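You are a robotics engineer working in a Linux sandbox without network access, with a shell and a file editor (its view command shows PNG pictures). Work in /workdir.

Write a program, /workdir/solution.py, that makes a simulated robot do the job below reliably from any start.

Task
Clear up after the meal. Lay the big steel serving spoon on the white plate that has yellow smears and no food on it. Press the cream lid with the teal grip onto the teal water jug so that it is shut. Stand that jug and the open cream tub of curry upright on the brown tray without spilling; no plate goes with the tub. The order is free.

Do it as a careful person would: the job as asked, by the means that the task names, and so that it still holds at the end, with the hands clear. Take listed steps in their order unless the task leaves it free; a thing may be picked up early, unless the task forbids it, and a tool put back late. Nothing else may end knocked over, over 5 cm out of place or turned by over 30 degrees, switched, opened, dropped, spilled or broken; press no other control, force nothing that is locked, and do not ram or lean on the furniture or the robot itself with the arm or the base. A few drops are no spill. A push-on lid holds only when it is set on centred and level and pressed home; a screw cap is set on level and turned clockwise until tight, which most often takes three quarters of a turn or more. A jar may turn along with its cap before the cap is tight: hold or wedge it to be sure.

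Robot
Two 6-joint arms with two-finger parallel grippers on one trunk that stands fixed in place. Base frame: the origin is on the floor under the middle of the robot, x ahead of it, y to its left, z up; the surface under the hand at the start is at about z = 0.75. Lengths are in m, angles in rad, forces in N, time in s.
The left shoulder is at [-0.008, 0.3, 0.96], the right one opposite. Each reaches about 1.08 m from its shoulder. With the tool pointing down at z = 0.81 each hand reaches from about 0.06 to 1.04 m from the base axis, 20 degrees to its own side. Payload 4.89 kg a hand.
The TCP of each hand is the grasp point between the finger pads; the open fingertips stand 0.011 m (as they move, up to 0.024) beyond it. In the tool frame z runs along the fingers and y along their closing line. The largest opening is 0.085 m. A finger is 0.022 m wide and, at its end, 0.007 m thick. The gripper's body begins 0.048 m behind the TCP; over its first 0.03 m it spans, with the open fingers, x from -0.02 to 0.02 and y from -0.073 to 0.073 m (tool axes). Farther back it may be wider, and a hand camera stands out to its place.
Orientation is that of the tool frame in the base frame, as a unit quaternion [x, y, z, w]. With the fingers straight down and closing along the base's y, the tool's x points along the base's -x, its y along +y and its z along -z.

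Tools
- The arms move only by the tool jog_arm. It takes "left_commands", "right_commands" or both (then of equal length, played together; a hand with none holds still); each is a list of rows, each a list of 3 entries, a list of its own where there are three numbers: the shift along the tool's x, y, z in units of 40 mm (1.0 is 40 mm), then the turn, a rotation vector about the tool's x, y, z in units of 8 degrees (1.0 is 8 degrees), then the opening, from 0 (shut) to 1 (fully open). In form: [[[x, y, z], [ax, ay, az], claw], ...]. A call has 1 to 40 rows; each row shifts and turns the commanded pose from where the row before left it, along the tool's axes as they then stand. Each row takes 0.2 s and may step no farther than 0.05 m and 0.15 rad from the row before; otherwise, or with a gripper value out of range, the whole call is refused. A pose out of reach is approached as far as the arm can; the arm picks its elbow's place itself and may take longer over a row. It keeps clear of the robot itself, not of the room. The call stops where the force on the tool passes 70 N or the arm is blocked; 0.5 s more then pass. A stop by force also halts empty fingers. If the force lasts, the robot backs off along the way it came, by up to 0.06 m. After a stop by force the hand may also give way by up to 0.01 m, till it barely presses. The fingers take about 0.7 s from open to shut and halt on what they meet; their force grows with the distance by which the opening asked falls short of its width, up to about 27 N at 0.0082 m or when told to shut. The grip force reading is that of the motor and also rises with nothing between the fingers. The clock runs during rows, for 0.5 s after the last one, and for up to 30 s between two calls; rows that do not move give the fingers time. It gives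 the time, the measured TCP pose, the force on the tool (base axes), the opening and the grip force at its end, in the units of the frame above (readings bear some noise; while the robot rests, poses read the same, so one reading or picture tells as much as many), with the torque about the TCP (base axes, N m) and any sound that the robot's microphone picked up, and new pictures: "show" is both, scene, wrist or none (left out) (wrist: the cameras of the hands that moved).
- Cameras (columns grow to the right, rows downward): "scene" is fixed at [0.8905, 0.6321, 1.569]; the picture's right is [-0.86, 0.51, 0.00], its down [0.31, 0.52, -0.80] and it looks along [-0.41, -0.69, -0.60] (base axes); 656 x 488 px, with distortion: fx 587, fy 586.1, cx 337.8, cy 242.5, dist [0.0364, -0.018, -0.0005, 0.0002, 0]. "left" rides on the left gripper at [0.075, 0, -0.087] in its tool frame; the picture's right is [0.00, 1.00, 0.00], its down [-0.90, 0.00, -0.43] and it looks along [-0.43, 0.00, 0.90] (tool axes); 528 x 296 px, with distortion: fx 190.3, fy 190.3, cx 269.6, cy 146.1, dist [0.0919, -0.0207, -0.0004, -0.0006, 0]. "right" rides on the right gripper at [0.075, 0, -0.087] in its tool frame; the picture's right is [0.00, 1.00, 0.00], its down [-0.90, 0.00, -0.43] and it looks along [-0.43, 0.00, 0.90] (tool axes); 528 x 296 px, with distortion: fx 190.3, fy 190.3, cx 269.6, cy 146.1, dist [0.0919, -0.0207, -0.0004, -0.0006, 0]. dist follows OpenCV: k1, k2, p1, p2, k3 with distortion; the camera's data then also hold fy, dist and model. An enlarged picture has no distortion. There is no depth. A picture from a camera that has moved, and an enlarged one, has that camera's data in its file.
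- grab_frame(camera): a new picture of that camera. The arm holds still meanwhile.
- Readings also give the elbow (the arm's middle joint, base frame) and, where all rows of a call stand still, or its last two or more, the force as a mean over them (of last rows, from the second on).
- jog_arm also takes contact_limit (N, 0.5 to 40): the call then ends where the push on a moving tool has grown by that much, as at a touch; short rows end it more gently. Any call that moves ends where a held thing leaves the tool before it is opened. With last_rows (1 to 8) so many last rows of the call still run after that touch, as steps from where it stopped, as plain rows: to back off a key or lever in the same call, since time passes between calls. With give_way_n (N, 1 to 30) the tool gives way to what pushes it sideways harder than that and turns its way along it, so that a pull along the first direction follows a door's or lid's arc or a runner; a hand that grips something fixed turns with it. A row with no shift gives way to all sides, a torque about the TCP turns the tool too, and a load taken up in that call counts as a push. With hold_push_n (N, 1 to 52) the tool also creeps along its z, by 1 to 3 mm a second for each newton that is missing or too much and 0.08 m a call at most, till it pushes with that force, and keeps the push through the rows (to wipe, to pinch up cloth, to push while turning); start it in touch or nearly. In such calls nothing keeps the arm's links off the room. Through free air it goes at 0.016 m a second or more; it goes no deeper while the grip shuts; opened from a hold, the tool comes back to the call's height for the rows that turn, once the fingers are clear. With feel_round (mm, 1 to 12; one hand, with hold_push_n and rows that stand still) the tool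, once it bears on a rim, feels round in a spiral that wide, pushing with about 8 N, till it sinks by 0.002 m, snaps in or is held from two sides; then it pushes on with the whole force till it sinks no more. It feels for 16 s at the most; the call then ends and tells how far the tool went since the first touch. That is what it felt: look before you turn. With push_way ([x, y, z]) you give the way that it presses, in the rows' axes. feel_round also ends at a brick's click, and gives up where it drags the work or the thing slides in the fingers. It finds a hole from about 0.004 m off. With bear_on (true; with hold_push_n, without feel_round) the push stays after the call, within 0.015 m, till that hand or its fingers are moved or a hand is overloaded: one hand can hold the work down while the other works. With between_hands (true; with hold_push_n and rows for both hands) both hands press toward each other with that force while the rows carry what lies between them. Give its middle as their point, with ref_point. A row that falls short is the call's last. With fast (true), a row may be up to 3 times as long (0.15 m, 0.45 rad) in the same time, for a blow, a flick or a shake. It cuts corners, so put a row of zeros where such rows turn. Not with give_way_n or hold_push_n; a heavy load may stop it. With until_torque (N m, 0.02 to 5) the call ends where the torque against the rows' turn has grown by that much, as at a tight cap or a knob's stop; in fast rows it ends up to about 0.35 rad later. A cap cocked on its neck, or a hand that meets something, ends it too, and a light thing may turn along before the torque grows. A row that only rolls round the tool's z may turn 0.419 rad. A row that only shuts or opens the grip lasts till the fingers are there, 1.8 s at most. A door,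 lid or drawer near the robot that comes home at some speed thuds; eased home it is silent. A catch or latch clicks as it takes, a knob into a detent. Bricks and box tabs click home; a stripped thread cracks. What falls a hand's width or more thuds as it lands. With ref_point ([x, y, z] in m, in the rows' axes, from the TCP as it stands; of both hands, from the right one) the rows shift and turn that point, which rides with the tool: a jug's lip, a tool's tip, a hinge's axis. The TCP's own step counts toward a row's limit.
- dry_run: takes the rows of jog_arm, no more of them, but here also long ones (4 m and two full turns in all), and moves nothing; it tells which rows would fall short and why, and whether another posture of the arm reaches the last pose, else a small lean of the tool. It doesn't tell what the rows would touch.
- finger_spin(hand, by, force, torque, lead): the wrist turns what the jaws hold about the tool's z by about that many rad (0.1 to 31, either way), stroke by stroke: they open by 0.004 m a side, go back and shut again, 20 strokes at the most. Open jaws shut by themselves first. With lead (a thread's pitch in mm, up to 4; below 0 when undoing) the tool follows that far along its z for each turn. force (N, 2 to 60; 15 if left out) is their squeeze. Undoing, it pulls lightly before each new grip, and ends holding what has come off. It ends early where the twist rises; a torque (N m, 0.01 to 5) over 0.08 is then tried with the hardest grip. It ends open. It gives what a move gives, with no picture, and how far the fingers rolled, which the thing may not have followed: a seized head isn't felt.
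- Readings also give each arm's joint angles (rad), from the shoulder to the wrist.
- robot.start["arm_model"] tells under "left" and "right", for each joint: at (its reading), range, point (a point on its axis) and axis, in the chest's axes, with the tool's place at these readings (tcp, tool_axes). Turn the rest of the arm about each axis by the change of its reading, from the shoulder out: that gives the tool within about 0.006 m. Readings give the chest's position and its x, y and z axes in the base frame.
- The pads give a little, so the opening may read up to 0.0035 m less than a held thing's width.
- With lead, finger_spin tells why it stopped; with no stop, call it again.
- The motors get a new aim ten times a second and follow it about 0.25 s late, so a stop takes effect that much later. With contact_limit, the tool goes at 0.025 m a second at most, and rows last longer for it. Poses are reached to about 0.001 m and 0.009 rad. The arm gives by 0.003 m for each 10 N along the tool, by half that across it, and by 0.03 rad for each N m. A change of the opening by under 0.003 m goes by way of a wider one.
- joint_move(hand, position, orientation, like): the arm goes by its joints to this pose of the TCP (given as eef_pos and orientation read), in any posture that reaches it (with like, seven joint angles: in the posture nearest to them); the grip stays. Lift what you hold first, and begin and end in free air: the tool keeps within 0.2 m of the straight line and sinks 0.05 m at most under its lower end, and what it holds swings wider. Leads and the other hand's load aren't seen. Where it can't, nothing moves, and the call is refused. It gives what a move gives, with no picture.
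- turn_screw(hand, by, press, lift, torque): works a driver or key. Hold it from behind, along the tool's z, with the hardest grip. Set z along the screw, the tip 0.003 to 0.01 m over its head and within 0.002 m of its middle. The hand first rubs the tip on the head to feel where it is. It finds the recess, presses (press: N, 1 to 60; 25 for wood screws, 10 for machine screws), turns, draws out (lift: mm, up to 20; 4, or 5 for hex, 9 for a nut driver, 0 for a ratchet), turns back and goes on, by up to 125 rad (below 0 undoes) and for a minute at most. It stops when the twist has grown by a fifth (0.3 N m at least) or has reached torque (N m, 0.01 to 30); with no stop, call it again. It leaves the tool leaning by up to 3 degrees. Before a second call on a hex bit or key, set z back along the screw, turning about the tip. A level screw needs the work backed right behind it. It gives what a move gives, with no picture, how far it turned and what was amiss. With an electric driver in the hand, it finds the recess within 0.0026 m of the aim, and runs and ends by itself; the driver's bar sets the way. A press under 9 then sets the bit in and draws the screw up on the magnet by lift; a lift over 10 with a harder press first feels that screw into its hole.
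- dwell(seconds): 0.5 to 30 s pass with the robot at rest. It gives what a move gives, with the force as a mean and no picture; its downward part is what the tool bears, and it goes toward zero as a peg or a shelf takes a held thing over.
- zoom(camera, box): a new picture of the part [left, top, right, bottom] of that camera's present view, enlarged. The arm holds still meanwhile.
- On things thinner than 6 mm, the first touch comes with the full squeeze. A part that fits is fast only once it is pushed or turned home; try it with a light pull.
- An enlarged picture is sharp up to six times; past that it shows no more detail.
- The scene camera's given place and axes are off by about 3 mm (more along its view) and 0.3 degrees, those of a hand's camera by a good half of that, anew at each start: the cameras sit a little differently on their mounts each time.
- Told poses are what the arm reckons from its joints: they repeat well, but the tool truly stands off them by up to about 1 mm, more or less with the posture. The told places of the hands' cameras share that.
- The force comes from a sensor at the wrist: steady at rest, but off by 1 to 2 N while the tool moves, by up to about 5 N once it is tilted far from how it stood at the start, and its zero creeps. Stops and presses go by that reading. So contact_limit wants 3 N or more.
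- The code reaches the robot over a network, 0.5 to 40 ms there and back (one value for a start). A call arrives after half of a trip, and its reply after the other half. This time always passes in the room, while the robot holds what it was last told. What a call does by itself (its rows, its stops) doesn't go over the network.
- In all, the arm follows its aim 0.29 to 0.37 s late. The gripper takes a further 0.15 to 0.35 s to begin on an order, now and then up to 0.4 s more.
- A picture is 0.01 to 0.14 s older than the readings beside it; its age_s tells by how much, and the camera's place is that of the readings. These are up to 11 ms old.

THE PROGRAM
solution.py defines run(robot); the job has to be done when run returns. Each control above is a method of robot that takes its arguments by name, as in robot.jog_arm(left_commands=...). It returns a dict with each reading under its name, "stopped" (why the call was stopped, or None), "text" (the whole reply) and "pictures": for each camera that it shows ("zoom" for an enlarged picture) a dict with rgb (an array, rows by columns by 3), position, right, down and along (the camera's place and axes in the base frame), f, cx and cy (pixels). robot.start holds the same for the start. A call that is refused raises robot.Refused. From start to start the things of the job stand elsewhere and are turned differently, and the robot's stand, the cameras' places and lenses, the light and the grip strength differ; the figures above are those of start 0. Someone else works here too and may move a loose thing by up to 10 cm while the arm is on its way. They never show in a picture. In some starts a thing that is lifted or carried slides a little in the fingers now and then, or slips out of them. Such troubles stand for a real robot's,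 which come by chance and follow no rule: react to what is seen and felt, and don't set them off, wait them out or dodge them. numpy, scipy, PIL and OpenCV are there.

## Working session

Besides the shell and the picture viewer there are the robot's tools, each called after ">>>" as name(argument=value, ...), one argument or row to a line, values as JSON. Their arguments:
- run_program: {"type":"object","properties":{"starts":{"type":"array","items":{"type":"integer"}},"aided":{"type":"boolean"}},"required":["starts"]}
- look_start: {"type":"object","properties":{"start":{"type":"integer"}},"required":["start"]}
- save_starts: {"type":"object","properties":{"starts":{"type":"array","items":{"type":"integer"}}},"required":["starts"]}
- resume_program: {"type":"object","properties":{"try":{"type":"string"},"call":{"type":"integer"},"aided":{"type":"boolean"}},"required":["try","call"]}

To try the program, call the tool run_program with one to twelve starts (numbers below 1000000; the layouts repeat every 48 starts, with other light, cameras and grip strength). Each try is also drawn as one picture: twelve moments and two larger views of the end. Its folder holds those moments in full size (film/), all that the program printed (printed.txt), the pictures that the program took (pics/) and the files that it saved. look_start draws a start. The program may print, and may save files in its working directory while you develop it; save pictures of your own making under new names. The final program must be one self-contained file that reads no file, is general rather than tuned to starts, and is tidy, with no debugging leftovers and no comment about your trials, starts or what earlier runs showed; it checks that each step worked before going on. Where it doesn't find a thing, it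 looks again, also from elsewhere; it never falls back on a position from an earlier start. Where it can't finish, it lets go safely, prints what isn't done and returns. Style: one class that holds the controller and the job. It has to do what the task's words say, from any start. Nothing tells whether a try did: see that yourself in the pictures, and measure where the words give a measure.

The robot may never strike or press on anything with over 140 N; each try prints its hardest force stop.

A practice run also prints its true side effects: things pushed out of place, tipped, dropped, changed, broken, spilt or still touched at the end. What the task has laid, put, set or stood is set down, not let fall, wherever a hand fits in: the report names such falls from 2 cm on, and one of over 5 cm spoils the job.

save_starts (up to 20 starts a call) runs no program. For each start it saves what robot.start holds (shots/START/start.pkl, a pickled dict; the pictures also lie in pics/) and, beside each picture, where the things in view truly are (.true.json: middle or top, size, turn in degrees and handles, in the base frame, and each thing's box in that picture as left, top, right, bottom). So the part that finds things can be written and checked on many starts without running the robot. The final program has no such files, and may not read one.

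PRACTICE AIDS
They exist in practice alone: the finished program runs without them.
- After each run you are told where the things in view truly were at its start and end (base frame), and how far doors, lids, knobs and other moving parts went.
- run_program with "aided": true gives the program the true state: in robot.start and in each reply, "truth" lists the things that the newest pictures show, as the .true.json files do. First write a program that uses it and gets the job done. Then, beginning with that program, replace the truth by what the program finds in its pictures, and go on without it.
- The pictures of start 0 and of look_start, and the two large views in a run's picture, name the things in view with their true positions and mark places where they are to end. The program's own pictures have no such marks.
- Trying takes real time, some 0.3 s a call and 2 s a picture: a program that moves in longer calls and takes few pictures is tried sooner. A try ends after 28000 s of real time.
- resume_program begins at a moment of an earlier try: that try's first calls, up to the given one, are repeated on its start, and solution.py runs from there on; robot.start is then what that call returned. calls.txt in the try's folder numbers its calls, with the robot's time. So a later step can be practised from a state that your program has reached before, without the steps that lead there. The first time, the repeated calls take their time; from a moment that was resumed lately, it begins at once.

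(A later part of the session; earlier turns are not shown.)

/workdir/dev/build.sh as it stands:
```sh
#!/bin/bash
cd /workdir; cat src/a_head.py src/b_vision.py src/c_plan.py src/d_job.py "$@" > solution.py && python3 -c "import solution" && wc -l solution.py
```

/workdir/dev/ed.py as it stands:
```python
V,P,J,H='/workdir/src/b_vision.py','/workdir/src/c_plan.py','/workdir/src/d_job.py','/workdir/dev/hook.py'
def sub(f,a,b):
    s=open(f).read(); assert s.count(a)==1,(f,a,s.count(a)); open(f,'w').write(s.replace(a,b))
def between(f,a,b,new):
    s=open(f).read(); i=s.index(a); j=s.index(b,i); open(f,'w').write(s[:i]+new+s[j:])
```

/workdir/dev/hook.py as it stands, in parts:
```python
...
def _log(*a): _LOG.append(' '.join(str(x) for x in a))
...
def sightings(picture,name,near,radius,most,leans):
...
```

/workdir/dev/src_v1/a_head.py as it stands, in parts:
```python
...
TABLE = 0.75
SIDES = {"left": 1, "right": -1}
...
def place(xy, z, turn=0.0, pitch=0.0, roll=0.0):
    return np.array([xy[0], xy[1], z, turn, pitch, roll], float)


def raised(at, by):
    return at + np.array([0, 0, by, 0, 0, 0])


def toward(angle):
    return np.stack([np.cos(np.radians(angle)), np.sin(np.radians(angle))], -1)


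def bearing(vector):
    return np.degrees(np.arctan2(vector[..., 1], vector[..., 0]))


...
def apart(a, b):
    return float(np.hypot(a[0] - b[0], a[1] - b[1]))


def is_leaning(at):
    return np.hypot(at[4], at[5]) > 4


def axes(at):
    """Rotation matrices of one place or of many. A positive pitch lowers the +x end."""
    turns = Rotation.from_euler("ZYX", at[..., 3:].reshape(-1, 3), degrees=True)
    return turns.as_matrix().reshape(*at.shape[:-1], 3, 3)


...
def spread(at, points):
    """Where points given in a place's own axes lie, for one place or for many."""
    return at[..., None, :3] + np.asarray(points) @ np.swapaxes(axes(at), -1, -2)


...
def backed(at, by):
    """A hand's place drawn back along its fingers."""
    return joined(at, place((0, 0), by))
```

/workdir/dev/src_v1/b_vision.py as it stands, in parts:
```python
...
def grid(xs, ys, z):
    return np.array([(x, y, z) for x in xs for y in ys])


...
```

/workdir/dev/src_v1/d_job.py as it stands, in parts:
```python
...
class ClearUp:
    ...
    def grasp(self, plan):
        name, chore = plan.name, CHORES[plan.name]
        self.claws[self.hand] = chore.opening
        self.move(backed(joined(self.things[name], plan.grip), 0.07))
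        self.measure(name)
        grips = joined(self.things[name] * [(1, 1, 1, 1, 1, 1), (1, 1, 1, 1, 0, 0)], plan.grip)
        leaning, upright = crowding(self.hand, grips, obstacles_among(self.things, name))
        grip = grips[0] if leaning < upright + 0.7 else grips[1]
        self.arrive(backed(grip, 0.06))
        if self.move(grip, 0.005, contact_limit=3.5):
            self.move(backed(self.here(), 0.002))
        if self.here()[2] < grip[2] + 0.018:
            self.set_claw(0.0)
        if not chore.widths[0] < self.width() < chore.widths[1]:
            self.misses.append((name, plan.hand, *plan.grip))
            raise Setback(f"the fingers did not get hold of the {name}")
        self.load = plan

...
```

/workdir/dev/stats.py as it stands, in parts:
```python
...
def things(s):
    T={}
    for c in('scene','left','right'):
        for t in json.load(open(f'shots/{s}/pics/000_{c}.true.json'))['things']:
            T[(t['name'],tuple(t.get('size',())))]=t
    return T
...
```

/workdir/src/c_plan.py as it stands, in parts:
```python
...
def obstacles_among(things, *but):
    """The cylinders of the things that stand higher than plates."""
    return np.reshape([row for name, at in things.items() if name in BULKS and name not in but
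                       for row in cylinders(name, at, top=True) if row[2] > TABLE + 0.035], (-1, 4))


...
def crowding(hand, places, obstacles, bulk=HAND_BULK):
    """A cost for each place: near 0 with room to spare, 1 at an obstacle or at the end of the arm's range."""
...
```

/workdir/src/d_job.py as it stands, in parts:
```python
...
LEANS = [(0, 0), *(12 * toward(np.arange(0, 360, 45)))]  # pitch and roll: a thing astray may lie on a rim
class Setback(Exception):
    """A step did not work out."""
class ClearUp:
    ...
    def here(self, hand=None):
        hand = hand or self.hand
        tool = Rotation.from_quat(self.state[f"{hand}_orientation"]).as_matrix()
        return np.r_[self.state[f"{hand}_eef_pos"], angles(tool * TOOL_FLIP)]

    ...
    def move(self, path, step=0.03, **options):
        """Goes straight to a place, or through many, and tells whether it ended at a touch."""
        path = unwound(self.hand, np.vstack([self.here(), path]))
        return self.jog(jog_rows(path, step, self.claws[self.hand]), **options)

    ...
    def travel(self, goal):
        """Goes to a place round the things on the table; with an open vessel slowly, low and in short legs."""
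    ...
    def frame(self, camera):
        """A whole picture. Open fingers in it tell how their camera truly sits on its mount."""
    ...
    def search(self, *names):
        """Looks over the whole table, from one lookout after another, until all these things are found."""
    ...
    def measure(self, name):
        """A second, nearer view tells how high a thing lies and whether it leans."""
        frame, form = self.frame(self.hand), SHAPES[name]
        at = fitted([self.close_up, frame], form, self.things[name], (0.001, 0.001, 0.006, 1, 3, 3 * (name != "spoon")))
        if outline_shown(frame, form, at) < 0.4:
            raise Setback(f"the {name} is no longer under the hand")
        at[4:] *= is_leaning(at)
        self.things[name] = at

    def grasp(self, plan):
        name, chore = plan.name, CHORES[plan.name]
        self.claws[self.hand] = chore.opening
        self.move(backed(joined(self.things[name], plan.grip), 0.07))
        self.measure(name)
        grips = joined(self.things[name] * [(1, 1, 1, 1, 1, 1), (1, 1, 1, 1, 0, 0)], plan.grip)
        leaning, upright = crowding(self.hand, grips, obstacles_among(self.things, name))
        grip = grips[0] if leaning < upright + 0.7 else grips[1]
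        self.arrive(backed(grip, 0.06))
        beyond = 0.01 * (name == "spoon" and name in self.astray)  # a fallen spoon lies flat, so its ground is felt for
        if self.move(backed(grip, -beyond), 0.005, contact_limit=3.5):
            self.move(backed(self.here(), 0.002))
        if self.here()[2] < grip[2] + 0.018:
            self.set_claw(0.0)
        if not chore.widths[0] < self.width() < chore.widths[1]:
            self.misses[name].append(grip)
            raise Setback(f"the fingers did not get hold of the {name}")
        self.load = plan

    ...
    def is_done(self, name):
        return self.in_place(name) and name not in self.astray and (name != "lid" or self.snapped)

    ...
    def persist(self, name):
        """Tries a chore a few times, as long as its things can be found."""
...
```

>>> run_program(
  starts=[200,201,202,203,204,205],
  aided=true,
)

```text
start 200: the program ran to its end; ended at 476 s after 280 calls; force stops 0; side effects: none; picture: runs/026_start200/film.png
truly, at the start (base frame, m): serving spoon middle [0.717, -0.107, 0.78], turned -125.0 degrees; curry plate middle [0.296, -0.167, 0.764], turned -50.0 degrees; water jug middle [0.46, -0.264, 0.859], turned 28.0 degrees; canteen tray middle [0.552, 0.254, 0.761], turned 174.0 degrees; food tub middle [0.749, -0.295, 0.788], turned -52.0 degrees; jug lid middle [0.551, -0.42, 0.997], turned 2.0 degrees; water jug middle [0.529, -0.421, 0.869], turned 2.0 degrees; potato piece middle [0.726, -0.297, 0.777], turned -128.0 degrees; chicken piece middle [0.756, -0.316, 0.776], turned -28.0 degrees; chicken piece middle [0.758, -0.278, 0.777], turned -50.0 degrees; underplate middle [0.752, -0.291, 0.764], turned -70.0 degrees; yoghurt plate middle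 [0.296, -0.355, 0.764], turned -15.0 degrees; chicken scrap middle [0.651, -0.109, 0.767], turned -70.0 degrees; chicken bone middle [0.645, -0.089, 0.766], turned -142.0 degrees; chicken scrap middle [0.63, -0.082, 0.765], turned -117.0 degrees; bread plate middle [0.675, -0.105, 0.764], turned -80.0 degrees
truly, at the end (base frame, m): serving spoon middle [0.306, -0.173, 0.777], turned -28.0 degrees; curry plate middle [0.296, -0.167, 0.764], turned -50.0 degrees; water jug middle [0.441, 0.305, 0.863], turned 26.0 degrees; canteen tray middle [0.552, 0.254, 0.761], turned 174.0 degrees; food tub middle [0.749, -0.295, 0.788], turned -52.0 degrees; holder cap middle [0.254, -0.034, 0.764], turned -46.0 degrees; toothpick holder middle [0.278, -0.01, 0.764], turned -46.0 degrees; yoghurt plate middle [0.296, -0.355, 0.764], turned -15.0 degrees; water jug middle [0.529, -0.421, 0.869], turned 2.0 degrees; jug lid middle [0.551, -0.42, 0.997], turned 2.0 degrees; chicken scrap middle [0.631, -0.082, 0.765], turned -118.0 degrees; chicken bone middle [0.646, -0.089, 0.766], turned -143.0 degrees; chicken scrap middle [0.653, -0.109, 0.766], turned -74.0 degrees; flatbread piece middle [0.666, -0.093, 0.758]; chicken scrap middle [0.673, -0.096, 0.765], turned -106.0 degrees; bread plate middle [0.676, -0.105, 0.764], turned -81.0 degrees
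cycle 0 0.21 [0.631, -0.108, 0.778] -114.0 5 t 135.3
harness the spoon slipped out of the fingers
harness the fingers did not get hold of the spoon
cycle 3 0.72 [0.423, -0.128, 0.753] -61.0 3 t 283.4
cycle 4 0.3 [0.56, -0.077, 0.753] -106.0 3 t 339.9
Setback: the fingers did not get hold of the spoon.
Setback: the spoon slipped out of the fingers.
t 474.9

start 201: the program ran to its end; ended at 559 s after 247 calls; force stops 0; side effects: none; picture: runs/026_start201/film.png
truly, at the start (base frame, m): serving spoon middle [0.717, -0.107, 0.78], turned -125.0 degrees; curry plate middle [0.296, -0.167, 0.764], turned -50.0 degrees; water jug middle [0.46, -0.264, 0.859], turned 28.0 degrees; canteen tray middle [0.518, 0.27, 0.761], turned -170.0 degrees; food tub middle [0.749, -0.295, 0.788], turned -52.0 degrees; jug lid middle [0.551, -0.42, 0.997], turned 2.0 degrees; water jug middle [0.529, -0.421, 0.869], turned 2.0 degrees; jug lid middle [0.47, -0.056, 0.764], turned -90.0 degrees
truly, at the end (base frame, m): serving spoon middle [0.609, -0.025, 0.753], turned -126.0 degrees; curry plate middle [0.296, -0.167, 0.764], turned -50.0 degrees; water jug middle [0.405, 0.25, 0.863], turned 27.0 degrees; canteen tray middle [0.518, 0.27, 0.761], turned -170.0 degrees; food tub middle [0.749, -0.295, 0.788], turned -52.0 degrees; jug lid middle [0.551, -0.42, 0.997], turned 2.0 degrees
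cycle 0 0.19 [0.64, -0.034, 0.779] -98.0 18 t 150.0
Setback: the fingers did not get hold of the spoon.
Setback: the fingers did not get hold of the spoon.
Setback: the spoon is not seen clearly.
Setback: the spoon is not seen clearly.
Setback: the spoon is not seen clearly.
FAILED
t 555.4

start 202: the program ran to its end; ended at 394 s after 253 calls; force stops 0; side effects: none; picture: runs/026_start202/film.png
truly, at the start (base frame, m): serving spoon middle [0.767, -0.107, 0.78], turned -125.0 degrees; curry plate middle [0.346, -0.167, 0.764], turned -50.0 degrees; water jug middle [0.51, -0.264, 0.859], turned 28.0 degrees; canteen tray middle [0.558, 0.261, 0.761], turned -175.0 degrees; food tub middle [0.799, -0.295, 0.788], turned -52.0 degrees; jug lid middle [0.601, -0.42, 0.997], turned 2.0 degrees; water jug middle [0.579, -0.421, 0.869], turned 2.0 degrees; potato piece middle [0.776, -0.297, 0.777], turned -128.0 degrees; chicken piece middle [0.806, -0.316, 0.776], turned -28.0 degrees; chicken piece middle [0.808, -0.278, 0.777], turned -50.0 degrees; underplate middle [0.802, -0.291, 0.764], turned -70.0 degrees; tub lid middle [0.875, -0.5, 0.754], turned -82.0 degrees; newspaper sheet middle [0.453, -0.661, 0.751], its own corners [[0.451, -0.532, 0.751], [0.326, -0.638, 0.752], [0.454, -0.79, 0.75], [0.58, -0.684, 0.753]], 100% lying open
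truly, at the end (base frame, m): serving spoon middle [0.354, -0.176, 0.777], turned -49.0 degrees; curry plate middle [0.346, -0.167, 0.764], turned -50.0 degrees; water jug middle [0.449, 0.213, 0.863], turned 22.0 degrees; canteen tray middle [0.558, 0.261, 0.761], turned -175.0 degrees; food tub middle [0.799, -0.295, 0.788], turned -52.0 degrees; holder cap middle [0.304, -0.034, 0.764], turned -46.0 degrees; toothpick holder middle [0.328, -0.01, 0.764], turned -46.0 degrees; yoghurt plate middle [0.346, -0.355, 0.764], turned -15.0 degrees; water jug middle [0.579, -0.421, 0.869], turned 2.0 degrees; jug lid middle [0.601, -0.42, 0.997], turned 2.0 degrees; chicken scrap middle [0.681, -0.082, 0.765], turned -117.0 degrees; chicken bone middle [0.693, -0.096, 0.766], turned -140.0 degrees; chicken scrap middle [0.702, -0.109, 0.767], turned -69.0 degrees; jug lid middle [0.472, 0.222, 0.974], turned 21.0 degrees; flatbread piece middle [0.715, -0.093, 0.758]; chicken scrap middle [0.724, -0.1, 0.765], turned -107.0 degrees
cycle 0 0.24 [0.671, -0.124, 0.773] -129.0 5 t 143.4
cycle 1 0.85 [0.441, -0.11, 0.753] -61.0 3 t 209.9
Setback: the fingers did not get hold of the spoon.
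cycle 2 0.28 [0.62, -0.05, 0.753] -102.0 3 t 273.4
cycle 3 0.67 [0.492, -0.122, 0.753] -82.0 3 t 343.9
harness the hand has no clear way
t 393.5

start 203: the program ran to its end; ended at 603 s after 366 calls; force stops 0; side effects: none; picture: runs/026_start203/film.png
truly, at the start (base frame, m): serving spoon middle [0.717, -0.107, 0.78], turned -125.0 degrees; curry plate middle [0.296, -0.167, 0.764], turned -50.0 degrees; water jug middle [0.46, -0.264, 0.859], turned 28.0 degrees; canteen tray middle [0.516, 0.29, 0.761], turned 7.0 degrees; food tub middle [0.749, -0.295, 0.788], turned -52.0 degrees; jug lid middle [0.551, -0.42, 0.997], turned 2.0 degrees; water jug middle [0.529, -0.421, 0.869], turned 2.0 degrees; potato piece middle [0.727, -0.297, 0.777], turned -128.0 degrees; chicken piece middle [0.756, -0.316, 0.776], turned -28.0 degrees; chicken piece middle [0.758, -0.278, 0.777], turned -50.0 degrees; underplate middle [0.752, -0.291, 0.764], turned -70.0 degrees; yoghurt plate middle [0.296, -0.355, 0.764], turned -15.0 degrees; jug lid middle [0.47, -0.056, 0.764], turned -90.0 degrees
truly, at the end (base frame, m): serving spoon middle [0.304, -0.176, 0.777], turned -43.0 degrees; curry plate middle [0.297, -0.167, 0.764], turned -50.0 degrees; water jug middle [0.401, 0.319, 0.863], turned 23.0 degrees; canteen tray middle [0.516, 0.29, 0.761], turned 7.0 degrees; food tub middle [0.749, -0.295, 0.788], turned -52.0 degrees; holder cap middle [0.254, -0.034, 0.764], turned -46.0 degrees; toothpick holder middle [0.278, -0.01, 0.764], turned -46.0 degrees; yoghurt plate middle [0.296, -0.355, 0.764], turned -15.0 degrees; water jug middle [0.529, -0.421, 0.869], turned 2.0 degrees; jug lid middle [0.551, -0.42, 0.997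], turned 2.0 degrees; chicken scrap middle [0.628, -0.082, 0.765], turned -130.0 degrees; chicken scrap middle [0.65, -0.115, 0.767], turned -63.0 degrees; chicken bone middle [0.647, -0.091, 0.766], turned -126.0 degrees; flatbread piece middle [0.665, -0.092, 0.758]; chicken scrap middle [0.675, -0.096, 0.765], turned -112.0 degrees; bread plate middle [0.677, -0.106, 0.764], turned -81.0 degrees
cycle 0 0.26 [0.621, -0.102, 0.78] -98.0 3 t 134.0
cycle 1 0.82 [0.396, -0.149, 0.753] -74.0 3 t 186.3
Setback: the fingers did not get hold of the spoon.
Setback: the fingers did not get hold of the spoon.
Setback: the fingers did not get hold of the spoon.
cycle 2 0.27 [0.592, -0.031, 0.753] -117.0 3 t 290.6
Setback: the fingers did not get hold of the spoon.
Setback: the spoon is not seen clearly.
Setback: the fingers did not get hold of the spoon.
cycle 3 0.73 [0.422, -0.147, 0.753] -63.0 3 t 502.7
cycle 4 0.19 [0.653, -0.082, 0.78] -117.0 3 t 567.2
t 601.8

start 204: the program ran to its end; ended at 435 s after 285 calls; force stops 0; side effects: serving spoon was dropped, not set down; serving spoon was let fall 7 cm into its place; picture: runs/026_start204/film.png
truly, at the start (base frame, m): serving spoon middle [0.717, -0.057, 0.78], turned -125.0 degrees; curry plate middle [0.296, -0.117, 0.764], turned -50.0 degrees; water jug middle [0.46, -0.214, 0.859], turned 28.0 degrees; canteen tray middle [0.528, 0.301, 0.761], turned 1.0 degrees; food tub middle [0.749, -0.245, 0.788], turned -52.0 degrees; jug lid middle [0.551, -0.37, 0.997], turned 2.0 degrees; water jug middle [0.529, -0.371, 0.869], turned 2.0 degrees; potato piece middle [0.726, -0.247, 0.777], turned -128.0 degrees; chicken piece middle [0.756, -0.266, 0.776], turned -28.0 degrees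; chicken piece middle [0.758, -0.228, 0.777], turned -50.0 degrees; underplate middle [0.752, -0.241, 0.764], turned -70.0 degrees
truly, at the end (base frame, m): serving spoon middle [0.382, -0.069, 0.753], turned -76.0 degrees; curry plate middle [0.297, -0.117, 0.764], turned -51.0 degrees; water jug middle [0.627, 0.345, 0.863], turned 31.0 degrees; canteen tray middle [0.528, 0.301, 0.761], turned 1.0 degrees; food tub middle [0.749, -0.245, 0.788], turned -52.0 degrees; yoghurt plate middle [0.296, -0.305, 0.764], turned -15.0 degrees; jug lid middle [0.551, -0.37, 0.997], turned 2.0 degrees; holder cap middle [0.254, 0.016, 0.764], turned -46.0 degrees; water jug middle [0.529, -0.371, 0.869], turned 2.0 degrees; toothpick holder middle [0.278, 0.04, 0.764], turned -46.0 degrees; chicken scrap middle [0.63, -0.032, 0.765], turned -118.0 degrees; chicken bone middle [0.643, -0.039, 0.766], turned -146.0 degrees; chicken scrap middle [0.651, -0.058, 0.767], turned -70.0 degrees; flatbread piece middle [0.664, -0.042, 0.758]; chicken scrap middle [0.671, -0.045, 0.765], turned -107.0 degrees; bread plate middle [0.674, -0.055, 0.764], turned -80.0 degrees
cycle 0 0.23 [0.62, -0.05, 0.78] -101.0 4 t 138.7
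cycle 1 0.84 [0.383, -0.043, 0.753] -43.0 3 t 194.3
Setback: the fingers did not get hold of the spoon.
cycle 2 0.18 [0.647, 0.005, 0.775] -109.0 2 t 272.1
cycle 3 0.81 [0.382, -0.069, 0.753] -76.0 3 t 340.0
Setback: the fingers did not get hold of the spoon.
Setback: the fingers did not get hold of the spoon.
Setback: the fingers did not get hold of the spoon.
Setback: the fingers did not get hold of the spoon.
Setback: the fingers did not get hold of the spoon.
FAILED
t 434.5

start 205: the program ran to its end; ended at 542 s after 285 calls; force stops 0; side effects: serving spoon was dropped, not set down; serving spoon was let fall 6 cm into its place; picture: runs/026_start205/film.png
truly, at the start (base frame, m): serving spoon middle [0.767, -0.107, 0.78], turned -125.0 degrees; curry plate middle [0.346, -0.167, 0.764], turned -50.0 degrees; water jug middle [0.51, -0.264, 0.859], turned 28.0 degrees; canteen tray middle [0.632, 0.223, 0.761], turned 179.0 degrees; food tub middle [0.799, -0.295, 0.788], turned -52.0 degrees; jug lid middle [0.601, -0.42, 0.997], turned 2.0 degrees; water jug middle [0.579, -0.421, 0.869], turned 2.0 degrees; yoghurt plate middle [0.346, -0.355, 0.764], turned -15.0 degrees; toothpick holder middle [0.329, -0.011, 0.764], turned -46.0 degrees
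truly, at the end (base frame, m): serving spoon middle [0.435, -0.155, 0.753], turned -84.0 degrees; curry plate middle [0.346, -0.167, 0.764], turned -50.0 degrees; water jug middle [0.731, 0.215, 0.863], turned 30.0 degrees; canteen tray middle [0.632, 0.223, 0.761], turned 179.0 degrees; food tub middle [0.799, -0.295, 0.788], turned -52.0 degrees; jug lid middle [0.601, -0.42, 0.997], turned 2.0 degrees
cycle 0 0.36 [0.617, -0.084, 0.753] -107.0 3 t 141.9
Setback: the fingers did not get hold of the spoon.
Setback: the fingers did not get hold of the spoon.
Setback: the spoon slipped out of the fingers.
cycle 1 0.79 [0.435, -0.155, 0.753] -84.0 3 t 267.1
Setback: the fingers did not get hold of the spoon.
Setback: the fingers did not get hold of the spoon.
Setback: the fingers did not get hold of the spoon.
Setback: the spoon is not seen clearly.
Setback: the spoon is not seen clearly.
FAILED
t 539.1
```

```bash
cd /workdir && cp dev/v1.py solution.py; cat > dev/cyc.sh <<'E'
#!/bin/bash
# run start cycle
awk -v c="CYCLE $3" '$0==c{p=1;next} /^CYCLE/{p=0} p' runs/$1_start$2/log.txt | grep -E "PLAN|see spoon|close|contact_limit|SETBACK|held|MOVED|SEARCH| w 0.0[01]| w 0.0 " | sed -E 's/ M \[[^]]*\]//; s/ +/ /g; s/stopped in row.*/STOP/; s/\{.contact_limit.: /CL/' | cut -c1-150
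E
chmod +x dev/cyc.sh; dev/cyc.sh 026 201 0 | head -48
```

```text
SEARCH spoon plate
PLAN spoon left 0.14 [ -0.005 0. 0.01 180. 0. 0. ] [ 0.008 -0.008 0.002 135. 3. 0. ]
 see spoon r=0.13 0.80T[-0.7,2.3,-4.3,-0.7,14.3] 0.78T[-1.5,2.1,-11.6,-0.8,12.2] 0.75T[-3.7,1.0,-29.8,-1.7,2.9] 
 see spoon zoom 0.76T[-0.5,-0.9,-2.8,-1.8,10.7] 
PLAN spoon right 0.11 [-0.005 0. 0.01 0. 0. 0. ] [ 0.008 -0.008 0.002 135. 3. 0. ]
 see spoon r=0.13 0.83T[-0.5,0.2,-6.1,0.2,12.7] 0.82T[-0.4,0.7,-10.1,0.3,11.4] 0.79T[-0.2,1.9,-16.4,0.3,9.8] 
 see spoon zoom 0.82T[-0.5,-0.6,-8.6,-0.1,11.3] 
 close spoon 0.71 [-0.814 -0.539 1.344] measure other 0 [15.149 0. ]
 t=171.5 r n=14 CL3.5} [0.6391, -0.035, 0.8024] [81.9, 15.1, 0.2] F [0.0, -1.6, -0.8] w 0.028 STOP
 MOVED ('chicken bone', 0.033) [0.645, -0.089, 0.766] -142.0 -> [0.647, -0.093, 0.766] -142.0 7
 t=173.9 r n=1 [0.6393, -0.0348, 0.8056] [81.9, 15.0, 0.1] F [-0.4, -0.3, 1.5] w 0.0 
 MOVED ('serving spoon', 0.208) [0.641, -0.034, 0.778] -97.0 -> [0.634, -0.029, 0.775] -110.0 7
SETBACK the fingers did not get hold of the spoon
 MOVED ('serving spoon', 0.208) [0.634, -0.029, 0.775] -110.0 -> [0.609, -0.025, 0.753] -126.0 3
SEARCH spoon plate
PLAN spoon left 0.2 [ -0.08 0. 0.01 180. 0. 0. ] [ 0.01 -0.006 0.002 150. 3. 0. ]
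 see spoon r=0.13 0.31F[0.75,-0.17] 0.29F[0.71,-0.15] 0.28F[0.71,-0.16] 
 see spoon zoom 0.35F[0.74,-0.19] 
SEARCH spoon
 see spoon r=0.6 0.84T[-3.7,-0.1,-1.0,-0.3,0.0] 0.83T[-7.6,-3.3,11.0,-0.5,0.0] 0.83T[-11.3,-6.4,23.0,-0.3,0.0] 
 see spoon zoom 0.87T[-6.8,-1.6,11.0,-0.5,0.0] 
PLAN spoon right 0.2 [-0.03 0. 0.01 0. 0. 0. ] [ 0.008 -0.008 0.002 135. 3. 0. ]
 see spoon r=0.13 0.82T[-3.1,-2.2,10.1,0.0,2.3] 0.78T[-1.6,-0.0,3.8,-0.2,0.4] 0.68T[-12.7,-14.3,18.5,-0.4,-3.2] 
 see spoon zoom 0.81T[-0.8,1.2,2.9,0.2,1.0] 
 close spoon 0.76 [ 0.335 2.916 -1.348] measure other 0 [-0.202 0. ]
 t=219.4 r n=14 CL3.5} [0.5922, -0.0456, 0.8013] [53.7, -0.1, -0.3] F [-1.5, -0.8, 2.9] w 0.028 STOP
SETBACK the fingers did not get hold of the spoon
SEARCH spoon plate
PLAN spoon left 0.38 [ -0.08 0. 0.01 180. 0. 0. ] [ 0.01 -0.006 0.002 150. 3. 0. ]
 see spoon r=0.13 0.18F[0.67,-0.12] 0.18F[0.67,-0.12] 0.05F[0.66,-0.15] 
SEARCH spoon
 see spoon r=0.6 0.84T[-10.3,-5.2,23.0,-0.4,0.0] 0.83T[-6.2,-1.9,11.0,-0.3,0.0] 0.82T[-2.8,0.7,-1.0,-0.3,0.0] 
 see spoon zoom 0.89T[-7.1,-1.7,11.0,-0.4,0.0] 
PLAN spoon left 0.25 [ -0.08 0. 0.01 180. 0. 0. ] [ 0.01 -0.006 0.002 150. 3. 0. ]
 see spoon r=0.13 0.11F[0.65,-0.17] 0.09F[0.66,-0.15] 0.07F[0.68,-0.14] 
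SEARCH spoon
 see spoon r=0.6 0.82T[-6.8,-2.6,11.0,-0.3,0.0] 0.81T[-10.9,-5.6,23.0,-0.2,0.0] 0.81T[-2.4,1.0,-1.0,-0.3,0.0] 
 see spoon zoom 0.90T[-11.4,-5.5,23.0,-0.3,0.0] 
PLAN spoon left 0.21 [ -0.08 0. 0.01 180. 0. 0. ] [ 0.01 -0.006 0.002 150. 3. 0. ]
 see spoon r=0.13 0.20F[0.7,-0.15] 0.11F[0.65,-0.16] 0.09F[0.65,-0.15] 
SEARCH spoon
 see spoon r=0.6 0.80T[-6.2,-3.0,11.0,-0.2,0.0] 0.80T[-10.4,-6.1,23.0,-0.2,0.0] 0.78T[-2.3,0.6,-1.0,-0.2,0.0] 
 see spoon zoom 0.91T[-6.8,-1.9,11.0,-0.4,0.0] 
PLAN spoon left 0.25 [ -0.08 0. 0.01 180. 0. 0. ] [ 0.01 -0.006 0.002 150. 3. 0. ]
 see spoon r=0.13 0.11F[0.65,-0.17] 0.06F[0.68,-0.14] 0.06F[0.65,-0.16] 
SEARCH spoon
 see spoon r=0.6 0.83T[-6.1,-2.7,11.0,-0.1,0.0] 0.82T[-10.0,-5.8,23.0,-0.1,0.0] 0.81T[-2.0,0.9,-1.0,-0.2,0.0] 
 see spoon zoom 0.88T[-5.8,-1.4,11.0,-0.4,0.0] 
```

```bash
cd /workdir && for a in "200 0" "200 4" "205 0" "204 3"; do echo "=== $a"; dev/cyc.sh 026 $a | grep -vE "see spoon|SEARCH" | head -24; done
```

```text
=== 200 0
PLAN spoon left 0.13 [ -0.005 0. 0.01 180. 0. 0. ] [ 0.008 -0.008 0.002 135. 3. 0. ]
 close spoon 0.74 [-1.205 -0.71 -4.374] measure other 0 [0.239 0. ]
 t=143.9 l n=15 CL3.5} [0.6285, -0.1131, 0.7913] [-113.8, 0.4, 0.5] F [1.2, 0.4, 0.4] w 0.0276 STOP
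 t=146.0 l n=1 [0.6282, -0.1131, 0.7935] [-113.8, 0.2, 0.5] F [-0.2, 0.0, -0.3] w 0.0112 
 t=147.9 l n=6 [0.6284, -0.1133, 0.8397] [-113.8, 0.2, 0.4] F [0.3, 0.3, -0.9] w 0.0112 
 held [ -0.874 0.18 1.282 359.828] tilt 4
 t=150.8 l n=11 [0.3075, -0.1795, 0.8363] [-42.5, -3.0, -0.1] F [0.3, 0.1, -1.2] w 0.0108 
 held [ 3.759 0.044 -0.249 0.456] tilt 8
HAS_MOVED plate
 t=155.3 l n=25 CL3} [0.3073, -0.18, 0.7927] [-42.4, -3.1, -0.1] F [0.2, 0.1, -0.2] w 0.0108 STOP
 held [3.576 0.559 0.365 0.458] tilt 1
HAS_MOVED plate
PLAN spoon right 0.0 [-0.005 0. 0.01 0. 0. 0. ] [ 0.008 -0.008 0.002 135. 3. 0. ]
 close spoon 0.72 [ 0.946 -0.08 -1.639] measure other 0 [-1.291 0. ]
 t=179.9 r n=12 CL3.5} [0.3121, -0.1835, 0.7909] [138.1, 0.1, -0.0] F [0.2, -0.5, 0.0] w 0.0284 
 t=181.3 r n=1 [0.3121, -0.1835, 0.7909] [138.1, 0.1, -0.0] F [0.1, -0.2, -0.4] w 0.0112 
 t=183.2 r n=6 [0.3119, -0.1835, 0.8371] [138.1, 0.1, -0.0] F [0.2, -0.2, -0.8] w 0.0112 
 held [ 1.668 -0.066 1.912 -0.057] tilt 1
 t=185.4 r n=6 [0.429, -0.1232, 0.8381] [102.9, -0.1, 0.4] F [0.3, -0.3, 0.1] w 0.0 STOP
 held [-29.539 66.753 -48.506 53.086] tilt 9
PLAN spoon left 0.07 [ -0.005 0. 0.01 180. 0. 0. ] [ 0.008 -0.008 0.002 135. 3. 0. ]
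PLAN spoon right 0.02 [-0.005 0. 0.01 0. 0. 0. ] [ 0.01 -0.006 0.002 150. 3. 0. ]
 close spoon 0.65 [ 1.094 -0.348 -0.734] measure other 0 [8.168 0. ]
 t=218.2 r n=15 CL3.5} [0.3727, -0.1627, 0.7992] [155.0, 8.3, -0.1] F [-0.7, -0.3, 1.3] w 0.0276 STOP
=== 200 4
PLAN spoon left 0.11 [ -0.005 0. 0.01 180. 0. 0. ] [ 0.008 -0.008 0.002 135. 3. 0. ]
PLAN spoon left 0.12 [ -0.005 0. 0.01 180. 0. 0. ] [ 0.008 -0.008 0.002 135. 3. 0. ]
 close spoon 0.76 [-0.572 -2.941 1.415] measure other 0 [-6.808 0. ]
 t=359.7 l n=14 CL3.5} [0.5565, -0.0874, 0.7897] [-107.3, 7.0, 0.0] F [0.0, 0.3, 0.0] w 0.028 STOP
SETBACK the fingers did not get hold of the spoon
PLAN spoon left 0.17 [ -0.08 0. 0.01 180. 0. 0. ] [ 0.01 -0.006 0.002 150. 3. 0. ]
PLAN spoon left 0.17 [ -0.08 0. 0.01 180. 0. 0. ] [ 0.01 -0.006 0.002 150. 3. 0. ]
PLAN spoon left 0.13 [ -0.055 0. 0.01 180. 0. 0. ] [ 0.01 -0.006 0.002 150. 3. 0. ]
 close spoon 0.51 [-2.725 -7.072 5.587] measure other 0 [-11.644 0. ]
 t=429.0 l n=14 CL3.5} [0.5412, -0.1397, 0.7746] [-106.1, 11.4, -0.1] F [0.1, 0.2, 2.3] w 0.0284 STOP
 t=431.4 l n=1 [0.5412, -0.14, 0.7769] [-106.1, 11.4, 0.1] F [0.6, 0.5, 0.4] w 0.0196 
 t=433.2 l n=6 [0.5409, -0.1399, 0.8229] [-106.1, 11.4, 0.1] F [-0.1, 0.0, -0.5] w 0.0196 
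 held [ -5.888 0.863 -20.553 0.112] tilt 3
 t=436.3 l n=12 [0.3534, -0.1982, 0.8381] [-27.8, -2.8, 0.1] F [0.4, 0.3, -1.0] w 0.0 
 held [ 5.155 -10.057 -42.702 353.784] tilt 5
SETBACK the spoon slipped out of the fingers
PLAN spoon right 0.01 [-0.005 0. 0.01 0. 0. 0. ] [ 0.01 -0.006 0.002 150. 3. 0. ]
 close spoon 0.65 [-0.48 0.264 -0.141] measure other 0 [1.003 0. ]
 t=460.9 r n=14 CL3.5} [0.3113, -0.1878, 0.7824] [145.8, 0.1, 0.3] F [0.4, 0.4, 0.7] w 0.0276 
 t=462.1 r n=1 [0.3113, -0.1878, 0.7824] [145.8, 0.1, 0.2] F [0.6, 0.1, 0.5] w 0.0108 
 t=464.0 r n=6 [0.3114, -0.1879, 0.829] [145.8, 0.1, 0.2] F [0.5, -0.1, -0.3] w 0.0108 
 held [-0.294 0.905 11.002 -0.811] tilt 2
 t=465.1 r n=2 [0.3096, -0.1764, 0.8354] [152.3, 2.9, -0.1] F [0.3, -1.2, 0.2] w 0.0108 
 held [-0.733 -0.456 10.817 -0.348] tilt 4
=== 205 0
PLAN spoon left 0.18 [ -0.005 0. 0.01 180. 0. 0. ] [ 0.008 -0.008 0.002 135. 3. 0. ]
 close spoon 0.79 [ 0.233 -0.65 -2.916] measure other 0 [-1.513 0. ]
 t=160.0 l n=15 CL3.5} [0.616, -0.0896, 0.8015] [-107.2, 0.3, 0.2] F [0.0, 0.9, 2.0] w 0.0279 STOP
SETBACK the fingers did not get hold of the spoon
PLAN spoon left 0.17 [ -0.055 0. 0.01 180. 0. 0. ] [ 0.008 -0.008 0.002 135. 3. 0. ]
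 close spoon 0.47 [-1.305 -5.989 -4.445] measure other 0 [-6.259 0. ]
 t=173.8 l n=15 CL3.5} [0.5984, -0.145, 0.7749] [-107.3, 6.5, -0.1] F [0.6, -0.4, 1.5] w 0.0283 STOP
 t=176.3 l n=1 [0.5984, -0.1454, 0.7787] [-107.1, 6.0, 0.3] F [0.4, -0.1, 5.7] w 0.0 
SETBACK the fingers did not get hold of the spoon
PLAN spoon left 3.78 [-0.08 0. 0.01 0. 0. 0. ] [ 0.008 0.008 0.002 225. 3. 0. ]
 close spoon 0.8 [-1.991 -2.164 -0.495] measure other 0 [-1.798 0. ]
 t=196.4 l n=14 CL3.5} [0.5873, -0.1609, 0.7739] [71.3, -0.1, -0.3] F [0.4, 0.5, 2.4] w 0.0283 STOP
 held [ 2.328 -1.379 -9.513 -0.356] tilt 1
 held [ 2.709 0.786 -9.82 -0.435] tilt 3
HAS_MOVED plate
 t=210.1 l n=24 CL3} [0.4051, -0.0992, 0.8089] [-130.4, 3.2, 0.1] F [0.2, 0.5, 0.3] w 0.0 STOP
 held [ 0.925 3.282 -10.371 -2.591] tilt 1
SETBACK the spoon slipped out of the fingers
PLAN spoon left 0.01 [-0.005 0. 0.01 0. 0. 0. ] [ 0.008 0.008 0.002 225. 3. 0. ]
 close spoon 0.72 [ 0.259 -0.784 1.42 ] measure other 0 [1.393 0. ]
 t=225.6 l n=14 CL3.5} [0.3598, -0.1593, 0.7855] [-132.7, -0.1, -0.0] F [0.1, -0.4, 1.4] w 0.0283 
 t=226.9 l n=1 [0.3598, -0.1593, 0.7856] [-132.7, 0.5, 0.1] F [1.0, 0.1, 1.8] w 0.0108 
 t=228.7 l n=6 [0.3602, -0.1586, 0.8318] [-132.7, 0.5, 0.1] F [0.5, -0.6, -0.1] w 0.0108 
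 held [-0.325 -0.046 9.238 -0.285] tilt 1
=== 204 3
PLAN spoon right 0.04 [-0.005 0. 0.01 0. 0. 0. ] [ 0.008 -0.008 0.002 135. 3. 0. ]
 close spoon 0.65 [ 1.843 -0.667 -1.66 ] measure other 0 [-2.553 0. ]
 t=348.4 r n=15 CL3.5} [0.385, -0.0744, 0.7959] [103.6, -0.2, 0.1] F [-1.6, -1.2, 1.2] w 0.028 STOP
 MOVED ('curry plate', 0.185) [0.296, -0.118, 0.764] -50.0 -> [0.298, -0.117, 0.769] -50.0 7
SETBACK the fingers did not get hold of the spoon
PLAN spoon left 0.08 [ -0.055 0. 0.01 180. 0. 0. ] [ 0.008 -0.008 0.002 135. 3. 0. ]
 close spoon 0.54 [ 3.617 -11.632 -15.057] measure other 0 [-6.588 0. ]
 t=370.3 l n=15 CL3.5} [0.4007, -0.1408, 0.8019] [-76.2, 6.9, 0.0] F [-0.4, -0.2, 0.7] w 0.0276 STOP
SETBACK the fingers did not get hold of the spoon
PLAN spoon right 3.79 [-0.08 0. 0.01 0. 0. 0. ] [ 0.008 -0.008 0.002 135. 3. 0. ]
 close spoon 0.78 [ 1.472 0.311 -3.74 ] measure other 0 [-3.096 0. ]
 t=393.3 r n=15 CL3.5} [0.4029, -0.1464, 0.8013] [103.9, 0.0, 0.0] F [-1.8, 0.3, 0.6] w 0.0284 STOP
SETBACK the fingers did not get hold of the spoon
PLAN spoon left 2.63 [ 0.026 0. 0.01 180. 0. 0. ] [ 0.008 -0.008 0.002 135. 3. 0. ]
 close spoon 0.83 [ 1.041 -0.476 -2.924] measure other 0 [-1.686 0. ]
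 t=416.1 l n=15 CL3.5} [0.3767, -0.0446, 0.8013] [-75.2, 0.0, 0.0] F [-0.9, -0.7, 1.0] w 0.0288 STOP
SETBACK the fingers did not get hold of the spoon
PLAN spoon left 5.75 [ -0.03 0. 0.01 180. 0. 0. ] [ 0.008 -0.008 0.002 135. 3. 0. ]
 close spoon 0.64 [ 2.535 -5.219 8.349] measure other 0 [-11.784 0. ]
 t=430.3 l n=14 CL3.5} [0.3937, -0.1107, 0.801] [-76.9, 11.7, -0.0] F [-2.3, 0.1, 1.2] w 0.0288 STOP
SETBACK the fingers did not get hold of the spoon
```

```bash
cd /workdir && cp dev/src_v1/*.py src/ && python3 - <<'E'
import sys; sys.path.insert(0,'dev')
from ed import *
sub('/workdir/src/a_head.py','''def axes(at):''','''def is_on_table(at):
    return at[2] < TABLE + 0.018


def axes(at):''')
sub(J,'at[4:] *= is_leaning(at)\n','at[4:] *= is_leaning(at) and not is_on_table(at)\n')
sub(J,'''    def grasp(self, plan):''','''    def free_spoon(self):
        """Where a plate's rim is in the fingers' way, their tips drag the spoon from it by its free end."""
        spoon = self.things["spoon"]
        spine = np.array([place(point, TABLE + 0.012, self.here()[3])
                          for point in spread(spoon, grid(np.linspace(-0.08, 0.075, 12), (0,), 0))])
        ends = spine[[0, -1]]
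        tight = crowding(self.hand, ends, obstacles_among(self.things))
        for score, plate in sightings(self.frame(self.hand), "plate", spoon, 0.2, 2, LEANS[:1]):
            nearest = min(spine, key=lambda at: apart(at, plate))
            if score > 0.35 and apart(nearest, plate) < 0.118:
                end = ends[np.argmax([apart(at, plate) for at in ends] - 0.01 * tight)]
                self.claws[self.hand] = 0.0
                self.travel(raised(end, 0.07))
                self.move(end, 0.005, contact_limit=3.5)
                self.move(self.here() + place(0.05 * toward(bearing(nearest - plate)), 0), 0.005, hold_push_n=7)
                self.move(raised(self.here(), 0.05))
                raise Setback("the spoon lay against a plate")

    def grasp(self, plan):''')
sub(J,'''        self.measure(name)
''','''        self.measure(name)
        grounded = name == "spoon" and is_on_table(self.things[name])  # then the fingers feel for the table
        if grounded:
            self.free_spoon()
''')
sub(J,'''        if self.move(grip, 0.005, contact_limit=3.5):''','''        if self.move(backed(grip, -0.01 * grounded), 0.005, contact_limit=3.5):''')
E
cat > dev/sp3.py <<'E'

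def _main(j):
    j.hand=min(SIDES,key=lambda h:j.here(h)[2])
    j.search('spoon','plate','tub','other jug','lid')
    j.things['jug']=j.things['lid'].copy()
    j.astray.add('spoon'); _log('CYCLE',0)
    j.persist('spoon'); print(j.is_done('spoon'))
E
dev/build.sh dev/hook.py dev/sp3.py; grep -n -m1 " 340.0 s" runs/026_start204/calls.txt; grep -n -m1 " 267.1 s" runs/026_start205/calls.txt; sed -i 's/PLAN|see spoon/PLAN|hold_push|see plate r=0.2|see spoon/' dev/cyc.sh
```

```text
1083 solution.py
229:229 340.0 s jog_arm
172:172 267.1 s jog_arm
```

>>> resume_program(
  try="024_start318273",
  call=98,
  aided=true,
)

```text
start 318273: the program ran to its end; ended at 642 s after 272 calls; force stops 0; side effects: serving spoon was dropped, not set down; serving spoon was let fall 8 cm into its place; picture: runs/027_start318273/film.png
truly, at the start (base frame, m): serving spoon middle [0.767, -0.107, 0.78], turned -125.0 degrees; curry plate middle [0.346, -0.167, 0.764], turned -50.0 degrees; water jug middle [0.51, -0.264, 0.859], turned 28.0 degrees; canteen tray middle [0.619, 0.264, 0.761], turned 4.0 degrees; food tub middle [0.799, -0.295, 0.788], turned -52.0 degrees; jug lid middle [0.601, -0.42, 0.997], turned 2.0 degrees; water jug middle [0.579, -0.421, 0.869], turned 2.0 degrees
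truly, at the end (base frame, m): serving spoon middle [0.656, -0.072, 0.753], turned -111.0 degrees; curry plate middle [0.346, -0.167, 0.764], turned -50.0 degrees; water jug middle [0.721, 0.272, 0.863], turned 36.0 degrees; canteen tray middle [0.619, 0.264, 0.761], turned 4.0 degrees; food tub middle [0.799, -0.295, 0.788], turned -52.0 degrees; jug lid middle [0.601, -0.42, 0.997], turned 2.0 degrees
Setback: the spoon lay against a plate.
Setback: the spoon is not seen clearly.
Setback: the spoon is not seen clearly.
Setback: the spoon is not seen clearly.
Setback: the spoon is not seen clearly.
False
t 637.0
```

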